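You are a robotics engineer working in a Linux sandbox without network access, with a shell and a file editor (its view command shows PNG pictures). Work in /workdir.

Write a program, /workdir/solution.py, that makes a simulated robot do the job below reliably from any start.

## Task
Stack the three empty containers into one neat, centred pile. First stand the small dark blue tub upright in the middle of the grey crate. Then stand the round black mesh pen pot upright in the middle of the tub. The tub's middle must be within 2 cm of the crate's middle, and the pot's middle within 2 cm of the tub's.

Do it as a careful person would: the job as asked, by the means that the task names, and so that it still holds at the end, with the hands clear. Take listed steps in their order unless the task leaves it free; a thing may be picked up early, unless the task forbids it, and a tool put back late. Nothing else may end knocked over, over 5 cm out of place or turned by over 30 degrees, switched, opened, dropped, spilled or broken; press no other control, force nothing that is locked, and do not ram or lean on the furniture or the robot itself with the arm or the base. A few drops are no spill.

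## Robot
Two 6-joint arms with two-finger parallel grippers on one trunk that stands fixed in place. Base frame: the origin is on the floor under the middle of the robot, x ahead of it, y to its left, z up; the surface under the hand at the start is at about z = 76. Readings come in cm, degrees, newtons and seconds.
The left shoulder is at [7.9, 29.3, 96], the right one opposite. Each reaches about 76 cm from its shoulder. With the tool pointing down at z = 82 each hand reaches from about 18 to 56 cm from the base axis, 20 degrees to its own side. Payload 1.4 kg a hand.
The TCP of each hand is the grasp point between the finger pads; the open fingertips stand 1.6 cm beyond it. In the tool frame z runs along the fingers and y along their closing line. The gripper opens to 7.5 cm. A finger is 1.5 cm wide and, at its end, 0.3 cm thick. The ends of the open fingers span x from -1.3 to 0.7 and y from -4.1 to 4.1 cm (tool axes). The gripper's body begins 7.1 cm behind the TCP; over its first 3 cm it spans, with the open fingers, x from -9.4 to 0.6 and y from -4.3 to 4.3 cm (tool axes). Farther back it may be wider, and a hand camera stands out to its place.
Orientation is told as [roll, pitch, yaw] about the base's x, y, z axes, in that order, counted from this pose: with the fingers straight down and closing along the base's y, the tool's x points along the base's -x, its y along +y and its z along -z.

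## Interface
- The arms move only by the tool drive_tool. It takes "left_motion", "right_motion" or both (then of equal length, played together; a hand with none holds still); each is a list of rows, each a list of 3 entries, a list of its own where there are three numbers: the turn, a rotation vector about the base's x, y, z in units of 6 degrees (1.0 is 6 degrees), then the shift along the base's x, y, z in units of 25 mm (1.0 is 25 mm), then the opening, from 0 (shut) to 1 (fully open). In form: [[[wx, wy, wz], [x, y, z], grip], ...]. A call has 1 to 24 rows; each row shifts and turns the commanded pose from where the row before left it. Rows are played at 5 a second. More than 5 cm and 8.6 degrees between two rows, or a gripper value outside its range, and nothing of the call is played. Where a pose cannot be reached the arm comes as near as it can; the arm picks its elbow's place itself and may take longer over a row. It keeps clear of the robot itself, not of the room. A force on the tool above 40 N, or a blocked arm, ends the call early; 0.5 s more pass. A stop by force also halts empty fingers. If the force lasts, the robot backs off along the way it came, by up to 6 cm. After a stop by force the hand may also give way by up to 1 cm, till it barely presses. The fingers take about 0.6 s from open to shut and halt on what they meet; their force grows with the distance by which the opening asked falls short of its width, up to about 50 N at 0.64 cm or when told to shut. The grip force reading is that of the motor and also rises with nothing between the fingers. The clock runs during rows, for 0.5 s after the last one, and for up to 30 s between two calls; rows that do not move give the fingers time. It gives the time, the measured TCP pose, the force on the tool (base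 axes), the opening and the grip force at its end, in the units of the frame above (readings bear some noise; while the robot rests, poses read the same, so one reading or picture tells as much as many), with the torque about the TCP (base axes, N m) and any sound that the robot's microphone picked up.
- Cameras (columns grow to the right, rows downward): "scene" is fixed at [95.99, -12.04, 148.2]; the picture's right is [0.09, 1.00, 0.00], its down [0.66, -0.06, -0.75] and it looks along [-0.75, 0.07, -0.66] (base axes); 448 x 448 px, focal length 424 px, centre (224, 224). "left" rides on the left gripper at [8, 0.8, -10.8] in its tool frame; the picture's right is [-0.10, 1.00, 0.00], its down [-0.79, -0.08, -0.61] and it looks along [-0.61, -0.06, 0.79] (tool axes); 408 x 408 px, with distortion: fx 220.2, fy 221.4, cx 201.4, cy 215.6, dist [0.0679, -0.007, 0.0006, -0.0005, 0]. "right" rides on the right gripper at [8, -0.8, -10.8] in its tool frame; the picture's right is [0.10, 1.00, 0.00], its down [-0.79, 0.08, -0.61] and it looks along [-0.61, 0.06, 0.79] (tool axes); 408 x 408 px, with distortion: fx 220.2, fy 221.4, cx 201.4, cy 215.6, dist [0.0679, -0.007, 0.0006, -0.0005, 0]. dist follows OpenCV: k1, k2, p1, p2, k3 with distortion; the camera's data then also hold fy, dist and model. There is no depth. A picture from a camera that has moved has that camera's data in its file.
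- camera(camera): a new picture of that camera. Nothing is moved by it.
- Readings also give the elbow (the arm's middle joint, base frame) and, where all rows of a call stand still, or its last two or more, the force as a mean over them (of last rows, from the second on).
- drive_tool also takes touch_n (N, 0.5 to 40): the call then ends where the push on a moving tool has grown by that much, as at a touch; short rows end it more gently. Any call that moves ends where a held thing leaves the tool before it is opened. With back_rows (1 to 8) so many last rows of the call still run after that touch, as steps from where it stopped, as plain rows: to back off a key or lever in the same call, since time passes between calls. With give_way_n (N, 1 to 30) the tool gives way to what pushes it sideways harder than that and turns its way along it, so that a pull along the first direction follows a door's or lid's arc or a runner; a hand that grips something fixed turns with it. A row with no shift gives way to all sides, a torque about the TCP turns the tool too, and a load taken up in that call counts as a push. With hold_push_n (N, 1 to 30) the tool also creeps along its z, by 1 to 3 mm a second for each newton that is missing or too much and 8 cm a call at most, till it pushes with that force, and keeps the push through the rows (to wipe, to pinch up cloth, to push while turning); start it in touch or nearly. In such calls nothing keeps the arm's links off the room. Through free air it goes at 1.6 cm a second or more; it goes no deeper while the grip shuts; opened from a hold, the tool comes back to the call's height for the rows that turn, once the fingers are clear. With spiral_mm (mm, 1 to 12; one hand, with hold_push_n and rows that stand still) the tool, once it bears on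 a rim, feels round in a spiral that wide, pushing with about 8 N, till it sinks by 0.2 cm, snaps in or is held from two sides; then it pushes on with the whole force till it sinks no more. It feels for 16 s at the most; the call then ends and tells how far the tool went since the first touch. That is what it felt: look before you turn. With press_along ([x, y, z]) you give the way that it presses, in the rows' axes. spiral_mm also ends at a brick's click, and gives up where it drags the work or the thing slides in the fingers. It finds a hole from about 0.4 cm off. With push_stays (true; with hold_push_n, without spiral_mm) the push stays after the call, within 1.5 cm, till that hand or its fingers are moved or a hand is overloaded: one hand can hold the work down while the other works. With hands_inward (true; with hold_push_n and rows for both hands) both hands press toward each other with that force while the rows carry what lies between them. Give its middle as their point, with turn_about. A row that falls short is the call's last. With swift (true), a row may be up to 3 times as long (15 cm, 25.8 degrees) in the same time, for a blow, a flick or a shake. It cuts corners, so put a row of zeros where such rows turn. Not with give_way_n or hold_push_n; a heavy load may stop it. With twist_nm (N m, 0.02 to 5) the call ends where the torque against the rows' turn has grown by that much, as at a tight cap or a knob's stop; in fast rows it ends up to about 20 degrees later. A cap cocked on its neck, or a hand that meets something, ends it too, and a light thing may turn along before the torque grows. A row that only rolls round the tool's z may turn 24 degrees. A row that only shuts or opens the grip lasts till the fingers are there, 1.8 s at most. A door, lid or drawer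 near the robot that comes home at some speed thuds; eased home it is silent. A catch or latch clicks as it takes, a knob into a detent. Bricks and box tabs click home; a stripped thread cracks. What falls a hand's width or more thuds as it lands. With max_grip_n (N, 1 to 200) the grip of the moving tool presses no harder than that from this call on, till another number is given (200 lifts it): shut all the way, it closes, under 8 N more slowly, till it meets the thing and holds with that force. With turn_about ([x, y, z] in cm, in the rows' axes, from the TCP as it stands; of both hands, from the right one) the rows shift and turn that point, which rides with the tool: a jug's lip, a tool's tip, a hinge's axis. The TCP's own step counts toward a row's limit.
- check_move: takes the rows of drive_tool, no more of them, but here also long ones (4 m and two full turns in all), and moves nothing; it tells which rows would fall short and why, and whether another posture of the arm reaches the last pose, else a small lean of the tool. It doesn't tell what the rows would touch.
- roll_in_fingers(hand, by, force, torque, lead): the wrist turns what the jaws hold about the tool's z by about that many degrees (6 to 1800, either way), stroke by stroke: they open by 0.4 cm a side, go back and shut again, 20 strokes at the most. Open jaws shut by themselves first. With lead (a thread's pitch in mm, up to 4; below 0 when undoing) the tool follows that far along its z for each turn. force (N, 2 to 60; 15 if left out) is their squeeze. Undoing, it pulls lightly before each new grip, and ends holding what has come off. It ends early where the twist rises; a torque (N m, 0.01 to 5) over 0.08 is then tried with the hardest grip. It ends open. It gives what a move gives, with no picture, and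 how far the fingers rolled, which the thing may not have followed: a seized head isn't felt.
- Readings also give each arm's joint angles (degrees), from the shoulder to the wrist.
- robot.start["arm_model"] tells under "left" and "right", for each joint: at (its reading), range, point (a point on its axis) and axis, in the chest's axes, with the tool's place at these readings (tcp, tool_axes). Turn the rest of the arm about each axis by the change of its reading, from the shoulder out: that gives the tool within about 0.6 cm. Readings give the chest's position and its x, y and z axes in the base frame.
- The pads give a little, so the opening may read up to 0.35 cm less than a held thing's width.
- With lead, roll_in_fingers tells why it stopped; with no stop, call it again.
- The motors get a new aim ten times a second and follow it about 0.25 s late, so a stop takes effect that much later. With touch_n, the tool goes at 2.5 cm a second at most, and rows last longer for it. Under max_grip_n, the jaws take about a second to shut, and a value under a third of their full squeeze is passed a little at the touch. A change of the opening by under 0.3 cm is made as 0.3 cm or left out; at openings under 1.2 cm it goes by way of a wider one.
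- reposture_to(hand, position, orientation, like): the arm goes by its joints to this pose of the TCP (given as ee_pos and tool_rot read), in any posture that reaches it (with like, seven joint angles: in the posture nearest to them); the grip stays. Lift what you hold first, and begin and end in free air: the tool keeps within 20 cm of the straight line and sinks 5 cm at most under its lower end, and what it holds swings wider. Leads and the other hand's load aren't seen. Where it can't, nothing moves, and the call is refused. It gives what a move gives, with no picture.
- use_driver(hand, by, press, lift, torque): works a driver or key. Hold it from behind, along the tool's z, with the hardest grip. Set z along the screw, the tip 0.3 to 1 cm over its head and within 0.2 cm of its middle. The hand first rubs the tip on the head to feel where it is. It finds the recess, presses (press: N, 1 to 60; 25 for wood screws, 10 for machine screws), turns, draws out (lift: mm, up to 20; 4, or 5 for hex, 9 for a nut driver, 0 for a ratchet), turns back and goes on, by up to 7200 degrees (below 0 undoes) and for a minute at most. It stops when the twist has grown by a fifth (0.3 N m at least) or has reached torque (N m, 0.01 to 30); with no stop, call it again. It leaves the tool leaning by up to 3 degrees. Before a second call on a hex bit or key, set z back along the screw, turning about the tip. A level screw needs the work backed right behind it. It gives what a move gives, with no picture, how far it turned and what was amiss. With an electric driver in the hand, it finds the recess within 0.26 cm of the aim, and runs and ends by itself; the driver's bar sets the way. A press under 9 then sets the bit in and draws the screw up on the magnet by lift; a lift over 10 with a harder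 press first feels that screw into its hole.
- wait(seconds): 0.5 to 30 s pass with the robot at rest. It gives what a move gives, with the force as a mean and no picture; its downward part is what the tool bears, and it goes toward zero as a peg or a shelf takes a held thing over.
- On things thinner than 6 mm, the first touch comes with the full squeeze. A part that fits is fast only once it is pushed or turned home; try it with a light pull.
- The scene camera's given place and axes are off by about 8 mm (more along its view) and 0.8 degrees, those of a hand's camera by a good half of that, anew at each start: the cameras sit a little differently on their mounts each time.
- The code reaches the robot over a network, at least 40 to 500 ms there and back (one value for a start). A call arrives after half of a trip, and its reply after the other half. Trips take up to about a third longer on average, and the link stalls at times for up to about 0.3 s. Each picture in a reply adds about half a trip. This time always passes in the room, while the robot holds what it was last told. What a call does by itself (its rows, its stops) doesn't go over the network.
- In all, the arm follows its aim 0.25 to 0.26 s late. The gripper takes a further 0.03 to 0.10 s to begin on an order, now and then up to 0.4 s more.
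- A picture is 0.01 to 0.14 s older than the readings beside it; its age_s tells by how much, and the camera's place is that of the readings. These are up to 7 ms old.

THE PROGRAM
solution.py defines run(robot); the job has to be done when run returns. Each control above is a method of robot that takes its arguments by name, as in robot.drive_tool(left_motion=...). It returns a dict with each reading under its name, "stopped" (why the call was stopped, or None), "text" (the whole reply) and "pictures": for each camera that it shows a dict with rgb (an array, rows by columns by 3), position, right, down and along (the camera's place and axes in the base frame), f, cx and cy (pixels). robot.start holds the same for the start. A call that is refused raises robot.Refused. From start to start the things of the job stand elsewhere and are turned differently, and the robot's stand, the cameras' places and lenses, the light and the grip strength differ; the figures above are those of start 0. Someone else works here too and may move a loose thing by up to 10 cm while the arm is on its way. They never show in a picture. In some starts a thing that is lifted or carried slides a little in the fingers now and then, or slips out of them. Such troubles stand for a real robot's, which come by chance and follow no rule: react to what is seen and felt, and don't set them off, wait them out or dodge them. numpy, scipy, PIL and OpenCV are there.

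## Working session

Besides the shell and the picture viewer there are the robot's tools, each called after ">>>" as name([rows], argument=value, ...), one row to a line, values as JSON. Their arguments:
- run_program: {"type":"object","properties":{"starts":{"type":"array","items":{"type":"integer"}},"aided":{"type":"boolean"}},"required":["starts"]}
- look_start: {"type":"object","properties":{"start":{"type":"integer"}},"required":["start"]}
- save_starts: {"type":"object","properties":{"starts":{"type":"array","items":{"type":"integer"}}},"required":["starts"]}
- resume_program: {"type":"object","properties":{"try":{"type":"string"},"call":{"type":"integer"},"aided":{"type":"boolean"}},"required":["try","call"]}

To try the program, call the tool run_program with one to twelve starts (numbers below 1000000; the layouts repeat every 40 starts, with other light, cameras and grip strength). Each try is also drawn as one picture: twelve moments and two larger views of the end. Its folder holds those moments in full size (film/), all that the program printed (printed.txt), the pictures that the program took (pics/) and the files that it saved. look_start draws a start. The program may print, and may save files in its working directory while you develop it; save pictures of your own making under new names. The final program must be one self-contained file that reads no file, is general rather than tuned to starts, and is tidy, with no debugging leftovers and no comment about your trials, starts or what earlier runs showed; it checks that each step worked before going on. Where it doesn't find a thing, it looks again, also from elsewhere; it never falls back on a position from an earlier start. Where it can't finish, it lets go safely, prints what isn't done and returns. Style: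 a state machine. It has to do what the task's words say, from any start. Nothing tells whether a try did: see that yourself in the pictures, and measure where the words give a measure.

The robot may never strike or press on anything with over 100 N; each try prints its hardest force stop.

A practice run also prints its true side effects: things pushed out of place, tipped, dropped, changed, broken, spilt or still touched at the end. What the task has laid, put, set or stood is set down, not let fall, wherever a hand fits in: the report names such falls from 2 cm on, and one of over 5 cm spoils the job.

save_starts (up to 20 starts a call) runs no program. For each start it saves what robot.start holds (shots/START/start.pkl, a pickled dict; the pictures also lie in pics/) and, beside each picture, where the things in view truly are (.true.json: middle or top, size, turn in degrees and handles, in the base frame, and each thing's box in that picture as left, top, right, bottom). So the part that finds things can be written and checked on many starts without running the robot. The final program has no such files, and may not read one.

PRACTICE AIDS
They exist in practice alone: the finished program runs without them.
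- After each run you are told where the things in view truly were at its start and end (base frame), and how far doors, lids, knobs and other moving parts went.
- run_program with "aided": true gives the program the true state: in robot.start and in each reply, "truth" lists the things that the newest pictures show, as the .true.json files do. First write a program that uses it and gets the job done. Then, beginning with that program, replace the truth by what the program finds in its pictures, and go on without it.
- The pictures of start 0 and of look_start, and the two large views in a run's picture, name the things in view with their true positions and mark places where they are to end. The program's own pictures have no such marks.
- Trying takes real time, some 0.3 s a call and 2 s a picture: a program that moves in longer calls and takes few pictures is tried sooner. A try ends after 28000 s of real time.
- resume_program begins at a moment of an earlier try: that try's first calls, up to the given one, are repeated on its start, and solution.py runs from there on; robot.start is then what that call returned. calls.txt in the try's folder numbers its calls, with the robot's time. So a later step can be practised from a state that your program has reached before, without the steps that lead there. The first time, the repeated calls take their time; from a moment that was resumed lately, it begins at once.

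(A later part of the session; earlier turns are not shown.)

```bash
cd /workdir; cat src/c_plan.py src/d_see.py
```

```text
# ------------------------------------------------------------------ planning

GRIP_DEPTH = {TUB: 1.2, POT: 0.7}  # how far the TCP goes below the rim
STRADDLE = 3.6  # opening with which the fingers go down on both sides of a wall
LET_GO = 2.2  # opening with which they leave it


def clearances(poses, balls, obstacles):
    """The room that each ball has at each tool pose."""
    return obstacles(moved(poses, balls[:, :3])) - balls[:, 3]


def plan_path(arm, goal, balls, obstacles):
    """A smooth path of tool poses to the goal that keeps clear and in reach, and its least margin."""
    ends = np.array([tool_coords(arm.pose), tool_coords(goal)])
    scale = np.array([1, 1, 1, 2.5, 2.5, 5])

    def margins(coords):
        poses = tool_pose(coords)
        return clearances(poses, balls, obstacles), arm.spare_reach(poses)

    def spread(corners, spacing):
        lengths = np.r_[0, np.cumsum(np.linalg.norm(np.diff(corners / scale, axis=0), axis=1) + 1e-6)]
        stops = np.linspace(0, lengths[-1], int(lengths[-1] / spacing) + 3)
        return np.transpose([np.interp(stops, lengths, column) for column in corners.T])

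    def least_margin(path):
        room, spare = margins(spread(path, 0.4))
        return min(room.min(), spare.min() + 0.5)

    def cost(flat):
        inner = flat.reshape(-1, 6)
        nudges = np.vstack([np.zeros(6), 1e-3 * np.eye(6)])
        room, spare = margins((inner + nudges[:, None]) * scale)
        risk = 4 * (np.maximum(3.5 - room, 0) ** 4).sum(-1) ** 0.75 + 6 * np.maximum(2.5 - spare, 0) ** 2
        steps = np.diff(np.vstack([ends[0] / scale, inner, ends[1] / scale]), axis=0)
        slope = 2 * (steps[:-1] - steps[1:]) * 2 + (risk[1:] - risk[0]).T / 1e-3
        return 2 * (steps**2).sum() + risk[0].sum(), slope.ravel()

    room, spare = margins(ends)
    at_ends = min(room.min(), spare.min() + 0.5, 3.0)
    best, best_margin = spread(ends, 2.5), least_margin(ends)
    lowest = (moved(tool_pose(ends), balls[:, :3])[..., 2] - balls[:, 3]).min(-1)
    top = TABLE_Z + CRATE.height
    for height in (0, top + 3, top + 7):
        if best_margin > at_ends - 0.3:
            break
        over = ends + np.maximum(height - lowest, 0)[:, None] * np.eye(6)[2]
        first = spread(np.array([ends[0], over[0], over[1], ends[1]]), 2.0)
        if margins(spread(first, 0.4))[0].min() < min(at_ends, 0.5) - 0.2 and height < top + 7:
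            continue
        found = minimize(cost, (first[1:-1] / scale).ravel(), jac=True, method="L-BFGS-B", options={"maxiter": 80})
        path = np.vstack([ends[0], found.x.reshape(-1, 6) * scale, ends[1]])
        if least_margin(path) > best_margin:
            best, best_margin = path, least_margin(path)
    return tool_pose(best[1:]), best_margin


def wall_grips(thing):
    """Tool poses in the thing's frame that pinch its wall, and how awkward each is."""
    if thing is POT:
        spots = [(bearing, thing.half[0], 0, 0) for bearing in range(0, 360, 15)]
    else:
        spots = [(bearing, thing.half[1], along, 0.06 * abs(along)) for bearing in (0, 180) for along in range(-6, 7, 2)]
        spots += [(bearing, thing.half[0], 0, 0.7) for bearing in (90, 270)]
    draft = np.degrees(np.arctan2(thing.taper, thing.height))
    grips, costs = [], []
    for bearing, out, along, cost in spots:
        wall = turn("z", bearing) @ frame((along, out - thing.wall / 2, thing.height)) @ turn("x", -draft)
        for facing in (0, 180):
            for tilt in range(0, 46, 5):
                hand = turn("z", facing) @ turn("y", -tilt) @ frame(axes=TOOL_DOWN)
                grips.append(wall @ frame((0, 0, -GRIP_DEPTH[thing])) @ hand)
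                costs.append(cost + 0.006 * abs(tilt - 20))
    return np.array(grips), np.array(costs)


def working_margins(arm, poses, opening, obstacles):
    """For tool poses at a wall: the least room or reach to spare, there and on the way up from there."""
    balls, margins = hand_balls(opening), np.full(len(poses), 3.0)
    allowance = 0.8 * (np.arange(len(balls)) < TIP_BALLS)
    for height in (0, 2.5, 5):
        margins = np.minimum(margins, arm.spare_reach(raised(poses, height)) + 0.25 * height)
        usable = margins > 0
        room = (clearances(raised(poses[usable], height), balls, obstacles) + allowance).min(-1)
        margins[usable] = np.minimum(margins[usable], room)
    return margins


Transfer = namedtuple("Transfer", "merit margin arm thing grip base spot")


def plan_transfer(world, thing, base, spots):
    """The best arm, grip and spot to carry the thing to. Spots are (pose, cost), in the frame of a base container if given."""
    grips, costs = wall_grips(thing)
    camera_room = clearances(grips, hand_balls(STRADDLE)[-6:], thing.distance).min(-1) + 1
    options = []
    for arm in world.arms.values():
        obstacles, picks = world.obstacles(arm, thing), world.places[thing] @ grips
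        at_pick = np.minimum(working_margins(arm, picks, STRADDLE, obstacles), camera_room)
        usable = np.nonzero(at_pick >= min(at_pick.max(), 0.3))[0]
        for spot, cost in spots:
            drops = world.places.get(base, np.eye(4)) @ spot @ grips[usable]
            margins = np.minimum(at_pick[usable], working_margins(arm, drops, LET_GO, obstacles))
            swing = np.linalg.norm(drops[:, :3, :3] - picks[usable, :3, :3], axis=(1, 2))
            merits = np.minimum(margins, 2.2) + 0.2 * margins - costs[usable] - cost - 0.1 * swing
            best = merits.argmax()
            options.append(Transfer(merits[best], margins[best], arm, thing, grips[usable[best]], base, spot))
    return max(options, key=lambda option: option.merit, default=None)


def table_spots(world, thing, home):
    """Bare spots on the table near the thing's home, clear of the other containers and no nearer to the robot than they."""
    rims = {other: moved(place, other.balls[:, :3]) for other, place in {**world.places, thing: home}.items()}
    nearest = min(rim[:, 0].min() for rim in rims.values())
    spots = []
    for x, y in itertools.product((-5, -2.5, 0, 2.5), (-6, -3, 0, 3, 6)):
        spot, points = frame((x, y, 0)) @ home, rims[thing] + (x, y, 0)
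        room = min(other.beside_wall(moved(np.linalg.inv(place), points)).min()
                   for other, place in world.places.items() if other is not thing)
        if room > 3 and points[:, 0].min() >= nearest and world.bare_table(thing, spot):
            spots.append((spot, 0.03 * np.hypot(x, y)))
    return spots


def release_pose(arm, thing, hold, rest, obstacles):
    """The tool pose that stands the held thing at rest. It turns or leans a little where the hand needs the room."""
    yaws, yaw_cost = (np.arange(-60, 61, 5), 0.004) if thing is POT else (np.arange(-15, 16, 3), 0.1)
    yaws, leans = (grid.ravel() for grid in np.meshgrid(yaws, np.arange(-24, 25, 2)))
    poses = rest @ turn("z", yaws) @ np.linalg.inv(hold) @ turn("y", leans)
    margins = working_margins(arm, poses, LET_GO, obstacles)
    return poses[(np.minimum(margins, 1.6) - yaw_cost * abs(yaws) - 0.07 * abs(leans)).argmax()]


def lookout(arm, point):
    """A tool pose high above the table from which the hand's camera has the point in view."""
    offset = point[:2] - arm.base[:2]
    distance, yaw = np.linalg.norm(offset), np.degrees(np.arctan2(offset[1], offset[0]))
    poses = tool_pose([[*(arm.base[:2] + radius / distance * offset), 106, 0, -18, yaw]
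                       for radius in np.linspace(max(distance - 7, 22), 22, 30)])
    return poses[np.argmax(arm.spare_reach(poses) > 2)]


def parking(arm):
    return tool_pose([28, 1.07 * arm.base[1], 107, 0, -18, 0])


# ------------------------------------------------------------------ seeing

BLURS = 0.7 * 2.0 ** np.arange(4)


class Picture:
    """A camera's picture as three maps (brightness, lack of orange, blueness), each at several blurs."""

    def __init__(self, camera, data):
        self.camera, self.size = camera, np.array(data["rgb"].shape[1::-1])
        axes = Rotation.from_matrix(np.transpose([data["right"], data["down"], data["along"]])).as_matrix()
        self.told = frame(data["position"], axes)
        self.focal = np.array([data["f"], data.get("fy", data["f"])])
        self.centre, self.lens = np.array([data["cx"], data["cy"]]) - 0.5, data.get("dist", np.zeros(5))
        colour = np.vstack([cv2.GaussianBlur(data["rgb"].astype(np.float32), (0, 0), blur) for blur in BLURS]) + 10
        hue = colour[..., 2] - 1.08 * colour[..., 0]
        self.maps = np.dstack([colour.mean(-1), np.minimum(hue, 0), np.maximum(hue, 0)])
        self.covered = np.zeros(data["rgb"].shape[:2], np.uint8)

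    def pixels(self, pose, points):
        """Where base points show with the camera at this pose; far outside if they lie behind it."""
        local = (points - pose[:3, 3]) @ pose[:3, :3]
        x, y = (local[..., i] / np.maximum(local[..., 2], 1e-3) for i in (0, 1))
        k1, k2, p1, p2, k3 = self.lens
        r2 = np.minimum(x * x + y * y, 3)
        gain = 1 + r2 * (k1 + r2 * (k2 + r2 * k3)) + 2 * (p1 * np.clip(y, -2, 2) + p2 * np.clip(x, -2, 2))
        return np.stack([x * gain + p2 * r2, y * gain + p1 * r2], -1) * self.focal + self.centre

    def shows(self, pixels):
        inside = ((pixels > 2) & (pixels < self.size - 3)).all(-1)
        column, row = np.moveaxis(np.clip(pixels, 0, self.size - 1).astype(int), -1, 0)
        return inside & (self.covered[row, column] == 0)

    def sample(self, pixels, spacing):
        """The maps at a grid of pixels, blurred to suit the spacing between them."""
        level = np.clip(np.round(np.log2(np.maximum(spacing, 0.1) / 1.1)), 0, len(BLURS) - 1)
        where = np.clip(pixels, 0, self.size - 1) + level[..., None] * (0, self.size[1])
        return cv2.remap(self.maps, where.astype(np.float32), None, cv2.INTER_LINEAR)

    def cover(self, pose, balls):
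        """Marks what a convex part of the robot, given as balls, may hide."""
        balls = balls[(balls[:, :3] - pose[:3, 3]) @ pose[:3, 2] > balls[:, 3] + 1]
        if len(balls):
            circle = turn("z", np.arange(0, 360, 45))[:, :3, 0] @ pose[:3, :3].T
            points = self.pixels(pose, balls[:, None, :3] + balls[:, None, 3:] * circle).reshape(-1, 2)
            cv2.fillConvexPoly(self.covered, cv2.convexHull(np.clip(points, -3000, 3000).astype(np.int32)), 1)


class Freedom:
    """A way in which some bodies may be off together: shifts and turns about a pivot, and their usual sizes."""

    def __init__(self, bodies, pivot, shift, rotation):
        self.bodies, self.pivot = bodies, pivot
        self.spread = np.r_[np.broadcast_to(shift, 3), np.radians(np.broadcast_to(rotation, 3))]

    def motion(self, amounts):
        step = amounts * self.spread
        return self.pivot @ frame(step[:3], cv2.Rodrigues(step[3:])[0]) @ np.linalg.inv(self.pivot)

    def slopes(self, points, gradients):
        """How a quantity with these gradients at these points changes with the six amounts."""
        axes, levers = self.pivot[:3, :3], points - self.pivot[:3, 3]
        return np.hstack([gradients @ axes, np.cross(levers, gradients) @ axes]) * self.spread


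def visible_edges(picture, poses, shape):
    """The shape's edges, in its own frame, that the picture should show."""
    eye = poses[picture.camera][:3, 3]
    rows = shape.edges(moved(np.linalg.inv(poses[shape]), eye[None])[0])
    points = moved(poses[shape], rows[:, :3])
    shown = picture.shows(picture.pixels(poses[picture.camera], points))
    for other in (CRATE, TUB):
        if other in poses and other is not shape:
            back = np.linalg.inv(poses[other])
            shown[shown] = ~other.hides(moved(back, eye[None])[0], moved(back, points[shown]))
    return rows[shown]


def match_edges(picture, poses, shape, rows, freedoms, doubt):
    """Seeks each edge point across its edge. Gives slopes and misses in units of the search's width, and supports."""
    camera, axes = poses[picture.camera], poses[shape][:3, :3]
    points, outward, tangents = moved(poses[shape], rows[:, :3]), rows[:, 3:6] @ axes.T, rows[:, 6:9] @ axes.T
    at = picture.pixels(camera, points)
    flow = (picture.pixels(camera, points + 0.01 * np.eye(3)[:, None]) - at) / 0.01
    along = np.einsum("knp,nk->np", flow, tangents)
    length = np.linalg.norm(along, axis=1) + 1e-6
    across = along[:, ::-1] * (1, -1) / length[:, None]
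    across *= np.sign(np.einsum("knp,nk,np->n", flow, outward, across))[:, None]
    gradients = np.einsum("knp,np->nk", flow, across)
    slopes = np.hstack([((shape in f.bodies) - (picture.camera in f.bodies)) * f.slopes(points, gradients) for f in freedoms])
    width = np.sqrt(1 + 0.06**2 * (gradients**2).sum(1) + doubt**2 * (slopes**2).sum(1))
    spacing = np.maximum(width / 3, 0.8)
    offsets = np.arange(-10, 11) * spacing[:, None]
    line = at[:, None] + offsets[..., None] * across[:, None]
    reach = along * (np.clip(0.35 * length, 1.5, 6) / length)[:, None]
    profile = sum(picture.sample(line + k * reach[:, None], spacing[:, None]) for k in (-1, -0.5, 0, 0.5, 1)) / 5
    step, look = profile[:, :-2] - profile[:, 2:], rows[:, None, 9:]
    response = np.maximum((step * look[..., [0, 2, 3]]).sum(-1) + abs(step[..., 0]) * look[..., 1], 0)
    before, peak, after = response[:, :-2], response[:, 1:-1], response[:, 2:]
    between = 0.5 * (after - before) / np.maximum(2 * peak - before - after, 1e-6)
    miss = (offsets[:, 2:-2] + np.clip(between, -0.5, 0.5) * spacing[:, None]) / width[:, None]
    strength = peak**2 / (peak**2 + (0.12 * profile[:, 2:-2, 0]) ** 2)
    odds = ((peak >= before) & (peak > after)) * strength * np.exp(-0.5 * miss**2)
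    total = odds.sum(1) + 1e-9
    weight = np.sqrt(total / (total + 0.15))
    return slopes * (weight / width)[:, None], weight * (odds * miss).sum(1) / total, odds.max(1)


class Fit:
    """Poses of cameras and shapes that bring the shapes' edges onto those in the pictures.

    The search across the edges narrows round by round, from a share (doubt) of what the freedoms allow."""

    def __init__(self, pictures, shapes, poses, freedoms, start, doubt):
        amounts = np.ravel([start.get(name, np.zeros(6)) for name in freedoms])
        doubts = [doubt * 0.62**i for i in range(9) if doubt * 0.62**i > 0.03] + [0, 0]
        for index, doubt in enumerate(doubts):
            self.poses, self.amounts = dict(poses), dict(zip(freedoms, amounts.reshape(-1, 6)))
            for name, freedom in freedoms.items():
                motion = freedom.motion(self.amounts[name])
                self.poses.update({body: motion @ self.poses[body] for body in freedom.bodies})
            if index % 3 == 0:
                self.rows = {(picture, shape): visible_edges(picture, self.poses, shape) for picture in pictures for shape in shapes}
            stiffness, pull, self.support = np.eye(len(amounts)), -amounts, {}
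            for (picture, shape), rows in self.rows.items():
                if len(rows):
                    slopes, misses, support = match_edges(picture, self.poses, shape, rows, freedoms.values(), doubt)
                    stiffness += 0.25 * slopes.T @ slopes
                    pull += 0.25 * slopes.T @ misses
                    self.support[picture, shape] = support
            amounts = amounts + np.linalg.solve(stiffness, pull)
        self.score = sum((support - 0.3).sum() for support in self.support.values()) - 0.5 * amounts @ amounts

    def shows(self, shape):
        """Whether some picture has enough of the shape in view and confirms enough of its edges."""
        return any(other is shape and len(support) >= 25 and support.mean() > 0.47 for (_, other), support in self.support.items())


def best_fit(pictures, shapes, poses, freedoms, start, scatter):
    """The best of several fits: from the given start, then with the freedoms named in scatter thrown about in turn."""
    def fit(amounts, doubt):
        return Fit(pictures, shapes, poses, freedoms, amounts, doubt)

    dice = np.random.default_rng(0)
    best = max(fit(start, 0.9), fit(start, 0.2), key=lambda found: found.score)
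    for name in scatter:
        best = max(best, fit({**best.amounts, name: dice.normal(size=6)}, 0.6), key=lambda found: found.score)
    return fit(best.amounts, 0.1)


def likely_places(picture, camera, thing, z, centre, span, count):
    """Places within span of the centre where the thing, standing at that height, suits the picture best."""
    cell = 0.25 if thing is POT else 0.5
    radius = int(np.hypot(*thing.half) / cell) + 2
    ticks = np.arange(-int(span / cell) - radius, int(span / cell) + radius + 1) * cell
    grid = np.dstack(np.meshgrid(centre[0] + ticks, centre[1] + ticks))
    scores = np.zeros((len(thing.yaws),) + grid.shape[:2], np.float32)
    for ring in thing.rings:
        pixels = picture.pixels(camera, np.dstack([grid, np.full(grid.shape[:2], z + ring[0, 2])]))
        spacing = np.linalg.norm(np.gradient(pixels, axis=0), axis=-1)
        maps = picture.sample(pixels, 0.7 * spacing)
        slope = np.array(np.gradient(maps @ ring[0, [9, 11, 12]])) / maps[..., 0] * picture.shows(pixels)
        slope = (slope / np.sqrt((slope**2).sum(0) + 0.08**2)).astype(np.float32)
        for score, yaw in zip(scores, thing.yaws):
            flat = turn("z", yaw)[:2, :2].T
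            column, row = np.round(ring[:, :2] @ flat / cell).astype(int).T + radius
            for part, normals in zip(slope[::-1], (ring[:, 3:5] @ flat).T):
                kernel = np.zeros((2 * radius + 1,) * 2, np.float32)
                np.add.at(kernel, (row, column), -normals)
                score += cv2.filter2D(part, -1, kernel, borderType=cv2.BORDER_CONSTANT)
    apart = np.linalg.norm(grid - centre[:2], axis=-1)
    top, places = np.where(apart <= span, scores.max(0), -np.inf), []
    for _ in range(count):
        peak = np.unravel_index(top.argmax(), top.shape)
        if top[peak] > 0:
            places.append(standing(*grid[peak], z, thing.yaws[scores[:, peak[0], peak[1]].argmax()]))
            top[np.linalg.norm(grid - grid[peak], axis=-1) < 2] = -np.inf
    return places
```

```bash
cd /workdir; cat src/e_world.py; cat dev/t_debug.py
```

```text
class World:
    """What is believed about the arms, the cameras and the containers, and the looking that keeps it true."""

    def __init__(self, robot):
        self.robot = robot
        self.arms = {side: Arm(robot, side) for side in SIDES}
        self.places = {}  # the poses of the containers that stand somewhere
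        self.held = None  # the arm, the container and its pose in the tool frame
        self.scene, self.scene_doubt = Picture("scene", robot.start["pictures"]["scene"]).told, 1.0
        self.pictures, self.fit = [], None  # those of the last look

    def calibrate(self, arm):
        """Finds how the hand's camera sits on its mount, from the open fingers in its first picture and a new one."""
        replies = self.robot.start, self.robot.camera(camera=arm.side)
        pictures = [Picture(arm.side, reply["pictures"][arm.side]) for reply in replies]
        mount = np.linalg.inv(arm.reading(self.robot.start)) @ pictures[0].told
        fingers, freedoms = Fingers(FULL_OPENING), {"mount": Freedom([arm.side], mount, (0.3, 0.3, 0.5), 0.5)}
        fit = best_fit(pictures, [fingers], {arm.side: mount, fingers: np.eye(4)}, freedoms, {}, ["mount"] * 8)
        arm.mount = fit.poses[arm.side]

    def camera_pose(self, camera):
        return self.scene if camera == "scene" else self.arms[camera].pose @ self.arms[camera].mount

    def picture(self, camera):
        """A new picture, with what the robot hides marked in it."""
        picture, pose = Picture(camera, self.robot.camera(camera=camera)["pictures"][camera]), self.camera_pose(camera)
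        for side, arm in self.arms.items():
            if side == camera:
                hulls = Fingers(arm.opening).hulls + [np.array([(0.6, y, z, 0.2) for y in (-7, 7) for z in (-6.6, -9)])]
                parts = [placed(arm.pose, hull) for hull in hulls]
                picture.covered[int(0.8 * picture.size[1]):] = 1
            else:
                hand, links = placed(arm.pose, hand_balls(arm.opening) + (0, 0, 0, 0.7)), arm.link_balls()
                parts = [hand[:-6], hand[-6:], links[:8], links[8:], np.vstack([links[-1], hand[-8]])]
            for part in parts:
                picture.cover(pose, part)
        return picture

    def floor_under(self, thing, point):
        """The height at which a container would stand at that point."""
        levels = [place[2, 3] + other.floor for other, place in self.places.items()
                  if other.half[0] > thing.half[0] and other.surrounds(place, point)]
        return max(levels, default=TABLE_Z)

    def solve(self, pictures, places, loose=(), start=None, shapes=None, tries=0):
        """Fits cameras and containers to the pictures. The loose containers may be well off the given places."""
        poses, freedoms = dict(places), {}
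        for thing, place in places.items():
            size = 4 if thing in loose else 1
            freedoms[thing] = Freedom([thing], place, (0.25 * size, 0.25 * size, 0), (0, 0, 0.7 * size * (thing is not POT)))
        riders = {picture.camera: [picture.camera] for picture in pictures}
        poses.update({camera: self.camera_pose(camera) for camera in riders})
        if self.held:
            arm, thing, hold = self.held
            poses[thing] = arm.pose @ hold
            freedoms["hold"] = Freedom([thing], arm.pose, (0.6, 0.2, 0.6), (1.5, 6, 1.5))
            riders.setdefault(arm.side, []).append(thing)
        for name, bodies in riders.items():
            if name == "scene":
                shift = self.scene_doubt * np.array([0.6, 0.6, 1.2])
                freedoms[name] = Freedom(bodies, self.scene, shift, 0.6 * self.scene_doubt)
            else:
                arm = self.arms[name]
                doubt = min(0.35 + arm.travel / 25, 1)
                poses[name + " tool"] = arm.pose
                freedoms[name] = Freedom(bodies + [name + " tool"], arm.pose, 0.6 * doubt, 3 if arm.travel == np.inf else 2 * doubt)
        shapes = shapes or [thing for thing in (CRATE, TUB, POT) if thing in poses]
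        scatter = [name for name in freedoms if name in (*SIDES, "hold")] * tries
        return best_fit(pictures, shapes, poses, freedoms, start or {}, scatter)

    def candidates(self, pictures, cameras, thing):
        """Places where the thing may stand: its last one and others near it or, if it has none, anywhere."""
        if thing in self.places:
            found = [self.places[thing]]
            centre, span, levels = found[0][:2, 3], 14, {found[0][2, 3]}
        else:
            found, centre, span = [], np.array([48.0, 0.0]), 65
            levels = {TABLE_Z} | {self.floor_under(thing, place[:3, 3]) for place in self.places.values()}
        for picture in pictures:
            for level in levels:
                for place in likely_places(picture, cameras[picture.camera], thing, level, centre, span, 3 + 2 * (thing is CRATE)):
                    supported = abs(self.floor_under(thing, place[:3, 3]) - level) < 0.1
                    if supported and not any(thing.same_place(place, other) for other in found):
                        found.append(place)
        return found

    def look(self, cameras, seek=()):
        """Brings the beliefs up to date from new pictures. Searches afresh for the things in seek; gives those it missed."""
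        pictures = [self.picture(camera) for camera in cameras]
        places = {thing: place for thing, place in self.places.items() if thing not in seek}
        fit = self.solve(pictures, places, tries=6)
        for thing in seek:
            trials = [self.solve(pictures, {**places, thing: place}, [thing], fit.amounts, [thing])
                      for place in self.candidates(pictures, fit.poses, thing)]
            if thing in self.places:
                trials[0].score += 5
            best = max(trials, key=lambda trial: trial.score, default=None)
            if best and best.shows(thing):
                places[thing] = best.poses[thing]
                fit = self.solve(pictures, places, seek, {**best.amounts, thing: np.zeros(6)}, tries=4)
        self.fit, self.pictures = fit, pictures
        self.places.update({thing: fit.poses[thing] for thing in places})
        if "scene" in cameras:
            self.scene, self.scene_doubt = fit.poses["scene"], 0.15
        for side, arm in self.arms.items():
            if side in cameras:
                arm.believe(fit.poses[side + " tool"])
        if self.held:
            arm, thing, _ = self.held
            self.held = arm, thing, np.linalg.inv(arm.pose) @ fit.poses[thing]
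        return [thing for thing in seek if thing not in places]

    def obstacles(self, arm, leave_out=None):
        """A function that tells how far points are from all that this arm must not touch."""
        other = next(candidate for candidate in self.arms.values() if candidate is not arm)
        balls = np.vstack([other.link_balls()[9::3], placed(other.pose, np.array([(-2, 0, -5, 8), (0, 0, -14, 10)]))])
        walls = [(thing, np.linalg.inv(place)) for thing, place in self.places.items() if thing is not leave_out]
        all_known = len(self.places) + bool(self.held) == len(STACK)
        ground = TABLE_Z - 1.5 if all_known else TABLE_Z + CRATE.height

        def distances(points):
            stand = np.maximum(points[..., 0] - 13, points[..., 2] - 93)
            room = np.minimum(points[..., 2] - ground, stand)
            for thing, back in walls:
                room = np.minimum(room, thing.distance(moved(back, points)))
            for ball in balls:
                room = np.minimum(room, np.linalg.norm(points - ball[:3], axis=-1) - ball[3])
            return room

        return distances

    def bare_table(self, thing, place):
        """Whether the last pictures show bare wood wherever they show the table under the thing at that place."""
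        points = moved(place, np.vstack([thing.ring(0, inset)[0] for inset in (-1, 1)]))
        for picture in self.pictures:
            camera = self.fit.poses[picture.camera]
            pixels = picture.pixels(camera, points)
            shown = picture.shows(pixels)
            for other, other_place in self.places.items():
                back = np.linalg.inv(other_place)
                shown &= ~other.hides(moved(back, camera[None, :3, 3])[0], moved(back, points))
            if shown.sum() >= 15:
                brightness, paleness, _ = picture.sample(pixels[None, shown], np.ones(1))[0].T
                if np.mean(paleness < -0.15 * brightness) > 0.8:
                    return True
        return False


# ---- development harness: logs what the program above does
import pickle, time, builtins, traceback
_OUT = None
def print(*a):
    builtins.print(*a, file=_OUT, flush=True)
    if not str(a[0]).startswith(' '): builtins.print(*a)
_NM = {'hand-out crate': CRATE, 'small plastic tub': TUB, 'pen pot': POT}
def _r(v): return np.round(v, 1).tolist()
class _Rec:
    def __init__(s, r): s.r = r; s.start = r.start; s.log = [('start', {}, r.start)]; s.Refused = r.Refused; s.truth = {}; s.tag = ''; s.t = 0
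    def __getattr__(s, n):
        def f(**k):
            o = getattr(s.r, n)(**k); s.log.append((n, dict(k, tag=s.tag), o)); s.t = o.get('t', s.t)
            if n == 'camera': s.truth.update({_NM[t['name']]: t for t in o.get('truth', []) if 'centre' in t and t['name'] in _NM})
            if n == 'drive_tool':
                sd = 'left' if 'left_motion' in k else 'right'
                print(f"    #{len(s.log)-1} {sd[0]} n{len(k[sd+'_motion'])} {_r(o[sd+'_ee_pos'])} {_r(o[sd+'_tool_rot'])} F{_r(o[sd+'_contact_force'])} w{o[sd+'_width']} t{o['t']}", o['stopped'] or '', *[f'{q}: {o[q]}' for q in o if 'reach' in q or 'sound' in q])
            return o
        return f
def _draw(rgb, pic, fit):
    im = cv2.resize((255*(rgb/255.)**.6).astype('u1'), None, fx=1.5, fy=1.5, interpolation=cv2.INTER_CUBIC)
    for (p, sh), rows in fit.rows.items():
        if p is pic and len(rows):
            for a, b in zip(pic.pixels(fit.poses[pic.camera], moved(fit.poses[sh], rows[:, :3])), fit.support[pic, sh]):
                cv2.circle(im, tuple(np.clip((a+.5)*6-2, -9999, 9999).astype(int).tolist()), 5, (0, 255, 0) if b > .5 else (255, 255, 0) if b > .25 else (255, 0, 0), -1, cv2.LINE_AA, 2)
    return im[..., ::-1]
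_run = run
def run(robot):
    global _OUT, plan_path
    _OUT = open('dbg.txt', 'w'); R = _Rec(robot); n = [0]; T0 = time.process_time()
    look = World.look
    def look2(w, cams, seek=()):
        R.truth = {}; t0 = time.process_time(); missed = look(w, cams, seek); f = w.fit; n[0] += 1
        e = {t: t.middle(f.poses[t]) for t in STACK if t in f.poses}
        s = ' '.join(f"{t.name[0]}{_r(v)}" + (f"e{_r(v-R.truth[t]['centre'])}" if t in R.truth else '') + (f"tilt{tilt_of(f.poses[t]):.0f}/{R.truth.get(t,{}).get('tilt')}" if w.held and w.held[1] is t else '') for t, v in e.items())
        a = w.arms[cams[-1]]
        print(f"  look{n[0]} {[t.name[0] for t in seek]} miss{[t.name[0] for t in missed]} {s} h{_r(a.shift)}{_r(Rotation.from_matrix(a.twist).as_rotvec(degrees=True))}",
              ' '.join(f'{p.camera[0]}{sh.name[0]}{v.mean():.2f}/{len(v)}' for (p, sh), v in f.support.items()), f'{time.process_time()-t0:.1f}s',
              f'hold{_r(np.concatenate(gap_between(np.eye(4), w.held[2] @ J[0].transfer.grip)))}' if w.held else '')
        for p, (_, _, o) in zip(w.pictures, R.log[-len(cams):]): cv2.imwrite(f'look{n[0]:02d}_{R.tag}_{p.camera}.jpg', _draw(o['pictures'][p.camera]['rgb'], p, f))
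        return missed
    World.look = look2
    pp = plan_path
    def pp2(*a):
        t0 = time.process_time(); p, m = pp(*a); print(f'   path n{len(p)} margin {m:.2f} to {_r(tool_coords(a[1]))} {time.process_time()-t0:.1f}s'); return p, m
    plan_path = pp2
    J = [None]; saved = {}
    for name in [k for k, v in vars(Stacking).items() if k in 'survey search decide approach grasp lift carry align set_down inspect finish recover give_up'.split()]:
        def wrap(fn, name=name):
            def g(self):
                J[0] = self; R.tag = name; print(f' == {name} t{R.t} cpu{time.process_time()-T0:.0f}'); nxt = fn(self)
                if name == 'decide' and nxt == self.approach:
                    t = self.transfer; print(f"   plan {t.arm.side} {t.thing.name}->{t.base and t.base.name} margin {t.margin:.2f} {_r(tool_coords(self.world.places[t.thing] @ t.grip))} {_r(tool_coords(self.resting_pose() @ t.grip))}")
                return nxt
            g.__name__ = name; return g
        saved[name] = getattr(Stacking, name); setattr(Stacking, name, wrap(saved[name]))
    try: _run(R)
    except Exception: print(traceback.format_exc()); raise
    finally:
        pickle.dump(R.log, open('log.pkl', 'wb')); World.look = look; plan_path = pp
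        for k, v in saved.items(): setattr(Stacking, k, v)
```

```bash
cd /workdir; cat src/f_job.py
```

```text
# ------------------------------------------------------------------ the job

NEAT = 1.0  # a container farther off its base's middle is set again
GOOD_ENOUGH = 1.6  # the same once it has been set again twice, or has something standing in it
MOST_TROUBLES = 12
MOST_GRIPS = 12
SEARCH_POINTS = [(48, 12), (48, -12), (45, 45), (45, -45), (68, 25), (68, -25), (30, 65), (30, -65)]


class Stacking:
    """The state machine. Each state is a method that returns the next state, or None at the end."""

    def __init__(self, robot):
        self.robot, self.world = robot, World(robot)
        self.transfer = None
        self.homes = {}  # where each container last stood on the table
        self.settings = {TUB: 0, POT: 0}
        self.search_points = iter(SEARCH_POINTS * 2)
        self.troubles = self.grips = self.plans = 0

    def run(self):
        state = self.survey
        while state:
            try:
                state = state()
            except Trouble as trouble:
                print(f"{state.__name__}: {trouble}")
                self.troubles += 1
                state = self.recover if self.troubles <= MOST_TROUBLES else self.give_up

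    # ---- helpers

    def path_to(self, arm, goal):
        balls = hand_balls(arm.opening)
        if self.world.held and self.world.held[0] is arm:
            _, thing, hold = self.world.held
            balls = np.vstack([balls, placed(hold, thing.balls)])
        obstacles = self.world.obstacles(arm)
        path, margin = plan_path(arm, goal, balls, obstacles)
        if margin < min(0.2, clearances(arm.pose, balls, obstacles).min() - 0.3):
            raise Trouble(f"no clear way for the {arm.side} arm")
        return path

    def go(self, arm, goal):
        if not arm.is_at(goal, 2):
            arm.follow(self.path_to(arm, goal))

    def park(self, arms):
        for arm in arms:
            self.go(arm, parking(arm))

    def others(self, arm):
        return [other for other in self.world.arms.values() if other is not arm]

    def look(self, arms, seek=()):
        """Looks with the scene camera and these hands; a thing that is sought and missed is no longer known."""
        missed = self.world.look(["scene"] + [arm.side for arm in arms], seek)
        for thing in missed:
            self.world.places.pop(thing, None)
        return not missed

    def offset(self, thing):
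        """How far the thing's middle is from the middle of its base; infinite if it does not stand in it."""
        base = STACK[STACK.index(thing) - 1]
        x, y, z = self.world.places[thing][:3, 3] - self.world.places[base][:3, 3]
        return np.hypot(x, y) if abs(z - base.floor) < 0.1 else np.inf

    def rise_clear(self, arm, thing):
        """Draws the open fingers straight up until they are above the thing's rim."""
        rim = self.world.places[thing][2, 3] + thing.height
        above = raised(arm.pose, max(rim + 4.8 - arm.pose[2, 3], 0))
        for _ in range(3):
            if arm.pose[2, 3] < above[2, 3] - 1:
                arm.nudge(above)

    def resting_pose(self):
        return self.world.places.get(self.transfer.base, np.eye(4)) @ self.transfer.spot

    def hover_pose(self, height):
        """The release pose, raised until the held thing's lowest point is that high above its floor."""
        arm, thing, hold = self.world.held
        rest = self.resting_pose()
        pose = release_pose(arm, thing, hold, rest, self.world.obstacles(arm))
        return raised(pose, height + rest[2, 3] - moved(pose @ hold, thing.balls[:, :3])[:, 2].min())

    def look_at_load(self, seek=()):
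        arm, thing, _ = self.world.held
        missed = self.world.look(["scene", arm.side], seek)
        if not (arm.pinches_wall() and self.world.fit.shows(thing)):
            raise Trouble(f"the {thing.name} is not in the fingers")
        if missed:
            raise Trouble(f"the {missed[0].name} is not to be seen")

    # ---- states

    def survey(self):
        """Raises both hands out of the way, learns how their cameras sit and finds the containers."""
        arms = self.world.arms.values()
        for arm in arms:
            self.go(arm, parking(arm))
            arm.set_opening(FULL_OPENING)
            self.world.calibrate(arm)
        self.look(arms, STACK)
        return self.decide

    def search(self):
        """Looks for the missing containers from another place."""
        point = next(self.search_points, None)
        if point is None:
            return self.give_up
        arm = self.world.arms["left" if point[1] > 0 else "right"]
        self.park(self.others(arm))
        self.go(arm, lookout(arm, np.array(point)))
        arm.set_opening(FULL_OPENING)
        self.look([arm], [thing for thing in STACK if thing not in self.world.places])
        return self.decide

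    def decide(self):
        """Picks the next thing to move, the place for it, the arm and the grip."""
        world, places = self.world, self.world.places
        if len(places) < len(STACK):
            return self.search
        self.homes.update({thing: place for thing, place in places.items() if place[2, 3] < TABLE_Z + 0.1})
        thing = self.next_thing()
        if thing is None:
            return self.finish
        self.plans += 1
        if self.grips >= MOST_GRIPS or self.plans > 3 * MOST_GRIPS:
            return self.give_up
        if thing is TUB and places[POT][2, 3] > TABLE_Z + 0.1:
            self.transfer = plan_transfer(world, POT, None, table_spots(world, POT, self.homes[POT]) if POT in self.homes else [])
        else:
            self.transfer = self.plan_stacking(thing)
        if self.transfer is None or self.transfer.margin < 0.3:
            raise Trouble(f"no grip is within reach for the next move")
        return self.approach

    def next_thing(self):
        for thing in (TUB, POT):
            loaded = thing is TUB and self.offset(POT) < np.inf
            if self.offset(thing) > (GOOD_ENOUGH if loaded or self.settings[thing] > 2 else NEAT):
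                return thing
        return None

    def plan_stacking(self, thing):
        """The transfer onto its base or, where that is too tight, first to a spot from which it is not."""
        world, base = self.world, STACK[STACK.index(thing) - 1]
        yaws = {yaw: 0 for yaw in range(0, 360, 15)} if thing is POT else {0: 0, 90: 0.4, 180: 0, 270: 0.4}
        spots = [(standing(0, 0, base.floor, yaw), cost) for yaw, cost in yaws.items()]
        best = plan_transfer(world, thing, base, spots)
        place = world.places[thing]
        if best.margin < 1.4 and place[2, 3] < TABLE_Z + 0.1 and self.grips < MOST_GRIPS // 2:
            to_beat = best.margin + 0.4
            for spot, cost in table_spots(world, thing, place):
                first = plan_transfer(world, thing, None, [(spot, 0)])
                world.places[thing] = spot
                margin = min(first.margin, plan_transfer(world, thing, base, spots).margin, 2.5) - cost
                world.places[thing] = place
                if margin > to_beat:
                    best, to_beat = first, margin
        return best

    def approach(self):
        """Brings the open fingers over the wall, and starts over if the thing is no longer where it was."""
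        arm, thing, grip = self.transfer.arm, self.transfer.thing, self.transfer.grip
        planned = self.world.places[thing]
        self.park(self.others(arm))
        arm.set_opening(STRADDLE)
        self.go(arm, raised(planned @ grip, 6.5))
        for _ in range(4):
            before = self.world.places[thing]
            if not (self.look([arm], [thing]) and thing.same_place(planned, self.world.places[thing], 1.5)):
                return self.decide
            above = raised(self.world.places[thing] @ grip, 4.6)
            if thing.same_place(before, self.world.places[thing], 0.6) and arm.is_at(above, 0.6):
                return self.grasp
            arm.settle(above)
        raise Trouble(f"the hand does not come to rest over the {thing.name}")

    def grasp(self):
        """Goes down astride the wall and pinches it."""
        arm, thing, grip = self.transfer.arm, self.transfer.thing, self.transfer.grip
        self.grips += 1
        planned = self.world.places[thing]
        arm.nudge(planned @ grip, touch_n=15 + 3 * self.troubles)
        if not (self.look([arm], [thing]) and thing.same_place(planned, self.world.places[thing])):
            raise Trouble(f"the {thing.name} is not between the fingers")
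        arm.settle(self.world.places[thing] @ grip, 0.35)
        arm.set_opening(0)
        if not arm.pinches_wall():
            raise Trouble(f"the fingers missed the {thing.name}")
        self.world.held = arm, thing, np.linalg.inv(grip)
        del self.world.places[thing]
        return self.lift

    def lift(self):
        self.transfer.arm.nudge(raised(self.transfer.arm.pose, 3.5))
        self.look_at_load()
        return self.carry

    def carry(self):
        """Carries the thing to just above the rim that it goes down into, looks, and goes on to near the floor."""
        arm, thing, hold = self.world.held
        base = self.transfer.base
        path = self.path_to(arm, self.hover_pose(3))
        if base:
            lowest = moved(path @ hold, thing.balls[:, :3])[..., 2].min(-1)
            high = np.nonzero(lowest > self.world.places[base][2, 3] + base.height + 1.5)[0]
            if len(high):
                arm.follow(path[:high[-1] + 1], step=3)
                self.look_at_load([base])
                path = self.path_to(arm, self.hover_pose(3))
        arm.follow(path, step=2)
        self.look_at_load()
        return self.align

    def align(self):
        """Centres the thing just above its floor, by what the cameras show."""
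        arm = self.transfer.arm
        for _ in range(4):
            arm.settle(self.hover_pose(1.3), 0.25)
            self.look_at_load()
            if arm.is_at(self.hover_pose(1.3), 0.5):
                return self.set_down
        if not arm.is_at(self.hover_pose(1.3), 1.2):
            raise Trouble("the hand does not come to rest over the place")
        return self.set_down

    def set_down(self):
        """Lowers the thing onto its floor, pressing no more than the joints' lag calls for, and lets go."""
        world = self.world
        arm, thing, hold = world.held
        rest = self.resting_pose()
        level = (rest @ np.linalg.inv(hold))[2, 3]
        allowed = arm.pose[2, 3] - level + 1.0
        while arm.pose[2, 3] > level + 0.1 and allowed > 0.1:
            drop = min(arm.pose[2, 3] - level + 0.1, allowed)
            arm.nudge(raised(arm.pose, -drop), step=0.5)
            allowed -= drop
        self.settings[thing] += self.transfer.base is not None
        self.let_go(rest[2, 3])
        return self.inspect

    def let_go(self, floor):
        arm, thing, hold = self.world.held
        place = arm.pose @ hold
        self.world.held, self.world.places[thing] = None, standing(*place[:2, 3], floor, yaw_of(place))
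        arm.set_opening(LET_GO)
        self.rise_clear(arm, thing)

    def inspect(self):
        """Looks from above at where the thing has come to stand."""
        arm, thing = self.transfer.arm, self.transfer.thing
        if self.transfer.base is None:
            self.look([arm], [thing])
        else:
            self.go(arm, lookout(arm, self.world.places[CRATE][:3, 3]))
            arm.set_opening(FULL_OPENING)
            self.look([arm], STACK[:STACK.index(thing) + 1])
        return self.decide

    def finish(self):
        """Takes the hands away and checks the pile once more."""
        self.park(self.world.arms.values())
        self.world.look(["scene", *SIDES], STACK)
        if self.next_thing():
            return self.decide
        print(f"Done: the tub is {self.offset(TUB):.1f} cm off the crate's middle, the pot {self.offset(POT):.1f} cm off the tub's.")
        return None

    def recover(self):
        """Goes on carrying what is still held; else draws back and looks where things are."""
        world = self.world
        if self.transfer is None:
            return self.survey
        arm, thing = self.transfer.arm, self.transfer.thing
        if world.held and arm.pinches_wall():
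            return self.lift
        if world.held:
            place = arm.pose @ world.held[2]
            self.let_go(world.floor_under(thing, place[:3, 3]))
        elif arm.grip == 0:
            arm.set_opening(LET_GO)
        if thing in world.places:
            self.rise_clear(arm, thing)
        self.go(arm, lookout(arm, arm.pose[:3, 3]))
        arm.set_opening(FULL_OPENING)
        self.look([arm], [thing])
        return self.decide

    def give_up(self):
        print("Not done.")
        return None


def run(robot):
    Stacking(robot).run()
```

>>> run_program(starts=[14,24,16,27,30,58], aided=true)

```text
start 14: the program ran to its end; ended at 241 s after 122 calls; force stops 0; side effects: none; picture: runs/009_start14/film.png
truly, at the start (base frame, cm): small plastic tub middle [54.0, 24.0, 80.5], turned 0.0 degrees; pen pot middle [48.0, -37.0, 80.9], turned -90.0 degrees; small plastic tub top [54.0, 24.0, 76.3], turned 0.0 degrees; hand-out crate middle [57.0, -7.0, 84.5], turned -90.0 degrees; wet wipe pack middle [43.4, 73.8, 78.5], turned -40.0 degrees; travel wipe sachet middle [45.3, 78.8, 81.5], turned -78.0 degrees
truly, at the end (base frame, cm): small plastic tub middle [56.8, -7.0, 81.7], turned 0.0 degrees; pen pot middle [57.3, -6.5, 82.4], turned -85.0 degrees
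truly, parts that move: kitchen scale tare button slides from 0 (shut) to 2 (open) mm: -0 at the start, -0 to -0 on the way, -0 at the end
Done: the tub is 0.1 cm off the crate's middle, the pot 0.5 cm off the tub's.

start 24: the program ran to its end; ended at 186 s after 118 calls; force stops 0; side effects: none; picture: runs/009_start24/film.png
truly, at the start (base frame, cm): small plastic tub middle [54.0, 24.0, 80.5], turned 0.0 degrees; pen pot middle [48.0, -37.0, 80.9], turned -90.0 degrees; small plastic tub top [54.0, 24.0, 76.3], turned 0.0 degrees; wet wipe pack middle [43.4, 73.8, 78.5], turned -40.0 degrees; travel wipe sachet middle [45.3, 78.8, 81.5], turned -78.0 degrees; hand-out crate middle [57.0, -7.0, 84.5], turned -90.0 degrees; wet wipe pack middle [51.4, 80.9, 78.5], turned -37.0 degrees; wet wipe pack middle [60.2, 75.9, 83.6], turned -7.0 degrees
truly, at the end (base frame, cm): small plastic tub middle [57.3, -7.3, 81.7], turned -90.0 degrees; pen pot middle [57.8, -7.1, 82.4], turned -90.0 degrees
truly, parts that move: kitchen scale tare button slides from 0 (shut) to 2 (open) mm: -0 at the start, -0 to -0 on the way, -0 at the end
Done: the tub is 0.4 cm off the crate's middle, the pot 0.4 cm off the tub's.

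start 16: the program ran to its end; ended at 134 s after 78 calls; force stops 0; side effects: none; picture: runs/009_start16/film.png
truly, at the start (base frame, cm): small plastic tub middle [39.0, 29.0, 80.5], turned 0.0 degrees; crate top [42.0, -2.0, 77.2], turned -90.0 degrees; pen pot middle [33.0, -32.0, 80.9], turned -90.0 degrees; small plastic tub top [39.0, 29.0, 76.3], turned 0.0 degrees; hand-out crate middle [42.0, -2.0, 84.5], turned -90.0 degrees; packing card middle [45.0, -41.0, 76.0], turned -86.0 degrees
truly, at the end (base frame, cm): small plastic tub middle [41.3, -2.0, 81.7], turned -89.0 degrees; crate top [42.0, -2.0, 77.2], turned -90.0 degrees; pen pot middle [41.2, -2.0, 82.4], turned -103.0 degrees; small plastic tub top [41.3, -2.0, 77.5], turned -89.0 degrees; packing card middle [45.0, -41.0, 76.0], turned -86.0 degrees; hand-out crate middle [42.0, -2.0, 84.5], turned -90.0 degrees; rubber stamp middle [39.0, -60.0, 79.9], turned -80.0 degrees
Done: the tub is 0.8 cm off the crate's middle, the pot 0.1 cm off the tub's.

start 27: the program ran to its end; ended at 160 s after 88 calls; force stops 0; side effects: none; picture: runs/009_start27/film.png
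truly, at the start (base frame, cm): small plastic tub middle [44.0, 34.0, 80.5], turned 0.0 degrees; crate top [47.0, 3.0, 77.2], turned -90.0 degrees; pen pot middle [38.0, -27.0, 80.9], turned -90.0 degrees; small plastic tub top [44.0, 34.0, 76.3], turned 0.0 degrees; hand-out crate middle [47.0, 3.0, 84.5], turned -90.0 degrees; packing card middle [50.0, -36.0, 76.0], turned -86.0 degrees
truly, at the end (base frame, cm): small plastic tub middle [46.7, 2.8, 81.7], turned -91.0 degrees; pen pot middle [46.6, 2.6, 82.4], turned -94.0 degrees; packing card middle [50.0, -36.0, 76.0], turned -86.0 degrees; rubber stamp middle [44.0, -55.0, 79.9], turned -80.0 degrees; hand-out crate middle [47.0, 3.0, 84.5], turned -90.0 degrees
truly, parts that move: kitchen scale tare button slides from 0 (shut) to 2 (open) mm: -0 at the start, -0 to -0 on the way, -0 at the end
Done: the tub is 0.8 cm off the crate's middle, the pot 0.5 cm off the tub's.

start 30: the program ran to its end; ended at 206 s after 121 calls; force stops 0; side effects: none; picture: runs/009_start30/film.png
truly, at the start (base frame, cm): small plastic tub middle [39.0, 24.0, 80.5], turned 0.0 degrees; crate top [42.0, -7.0, 77.2], turned -90.0 degrees; pen pot middle [33.0, -37.0, 80.9], turned -90.0 degrees; small plastic tub top [39.0, 24.0, 76.3], turned 0.0 degrees; hand-out crate middle [42.0, -7.0, 84.5], turned -90.0 degrees; packing card middle [45.0, -46.0, 76.0], turned -86.0 degrees
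truly, at the end (base frame, cm): small plastic tub middle [42.1, -7.2, 81.7], turned -90.0 degrees; crate top [42.0, -7.0, 77.2], turned -90.0 degrees; pen pot middle [42.2, -6.7, 82.4], turned -88.0 degrees; small plastic tub top [42.1, -7.2, 77.5], turned -90.0 degrees; packing card middle [45.0, -46.0, 76.0], turned -86.0 degrees; hand-out crate middle [42.0, -7.0, 84.5], turned -90.0 degrees; rubber stamp middle [39.0, -65.0, 79.9], turned -80.0 degrees
truly, parts that move: kitchen scale tare button slides from 0 (shut) to 2 (open) mm: -0 at the start, -0 to -0 on the way, -0 at the end
Done: the tub is 0.3 cm off the crate's middle, the pot 0.6 cm off the tub's.

start 58: the program ran to its end; ended at 176 s after 89 calls; force stops 0; side effects: none; picture: runs/009_start58/film.png
truly, at the start (base frame, cm): small plastic tub middle [39.0, 29.0, 80.5], turned 0.0 degrees; crate top [42.0, -2.0, 77.2], turned -90.0 degrees; pen pot middle [33.0, -32.0, 80.9], turned -90.0 degrees; small plastic tub top [39.0, 29.0, 76.3], turned 0.0 degrees; hand-out crate middle [42.0, -2.0, 84.5], turned -90.0 degrees
truly, at the end (base frame, cm): small plastic tub middle [41.8, -2.2, 81.7], turned -90.0 degrees; crate top [42.0, -2.0, 77.2], turned -90.0 degrees; pen pot middle [41.5, -2.1, 82.4], turned -108.0 degrees; small plastic tub top [41.8, -2.2, 77.5], turned -90.0 degrees; packing card middle [45.0, -41.0, 76.0], turned -86.0 degrees; hand-out crate middle [42.0, -2.0, 84.5], turned -90.0 degrees; rubber stamp middle [39.0, -60.0, 79.9], turned -80.0 degrees
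Done: the tub is 0.3 cm off the crate's middle, the pot 0.3 cm off the tub's.
```

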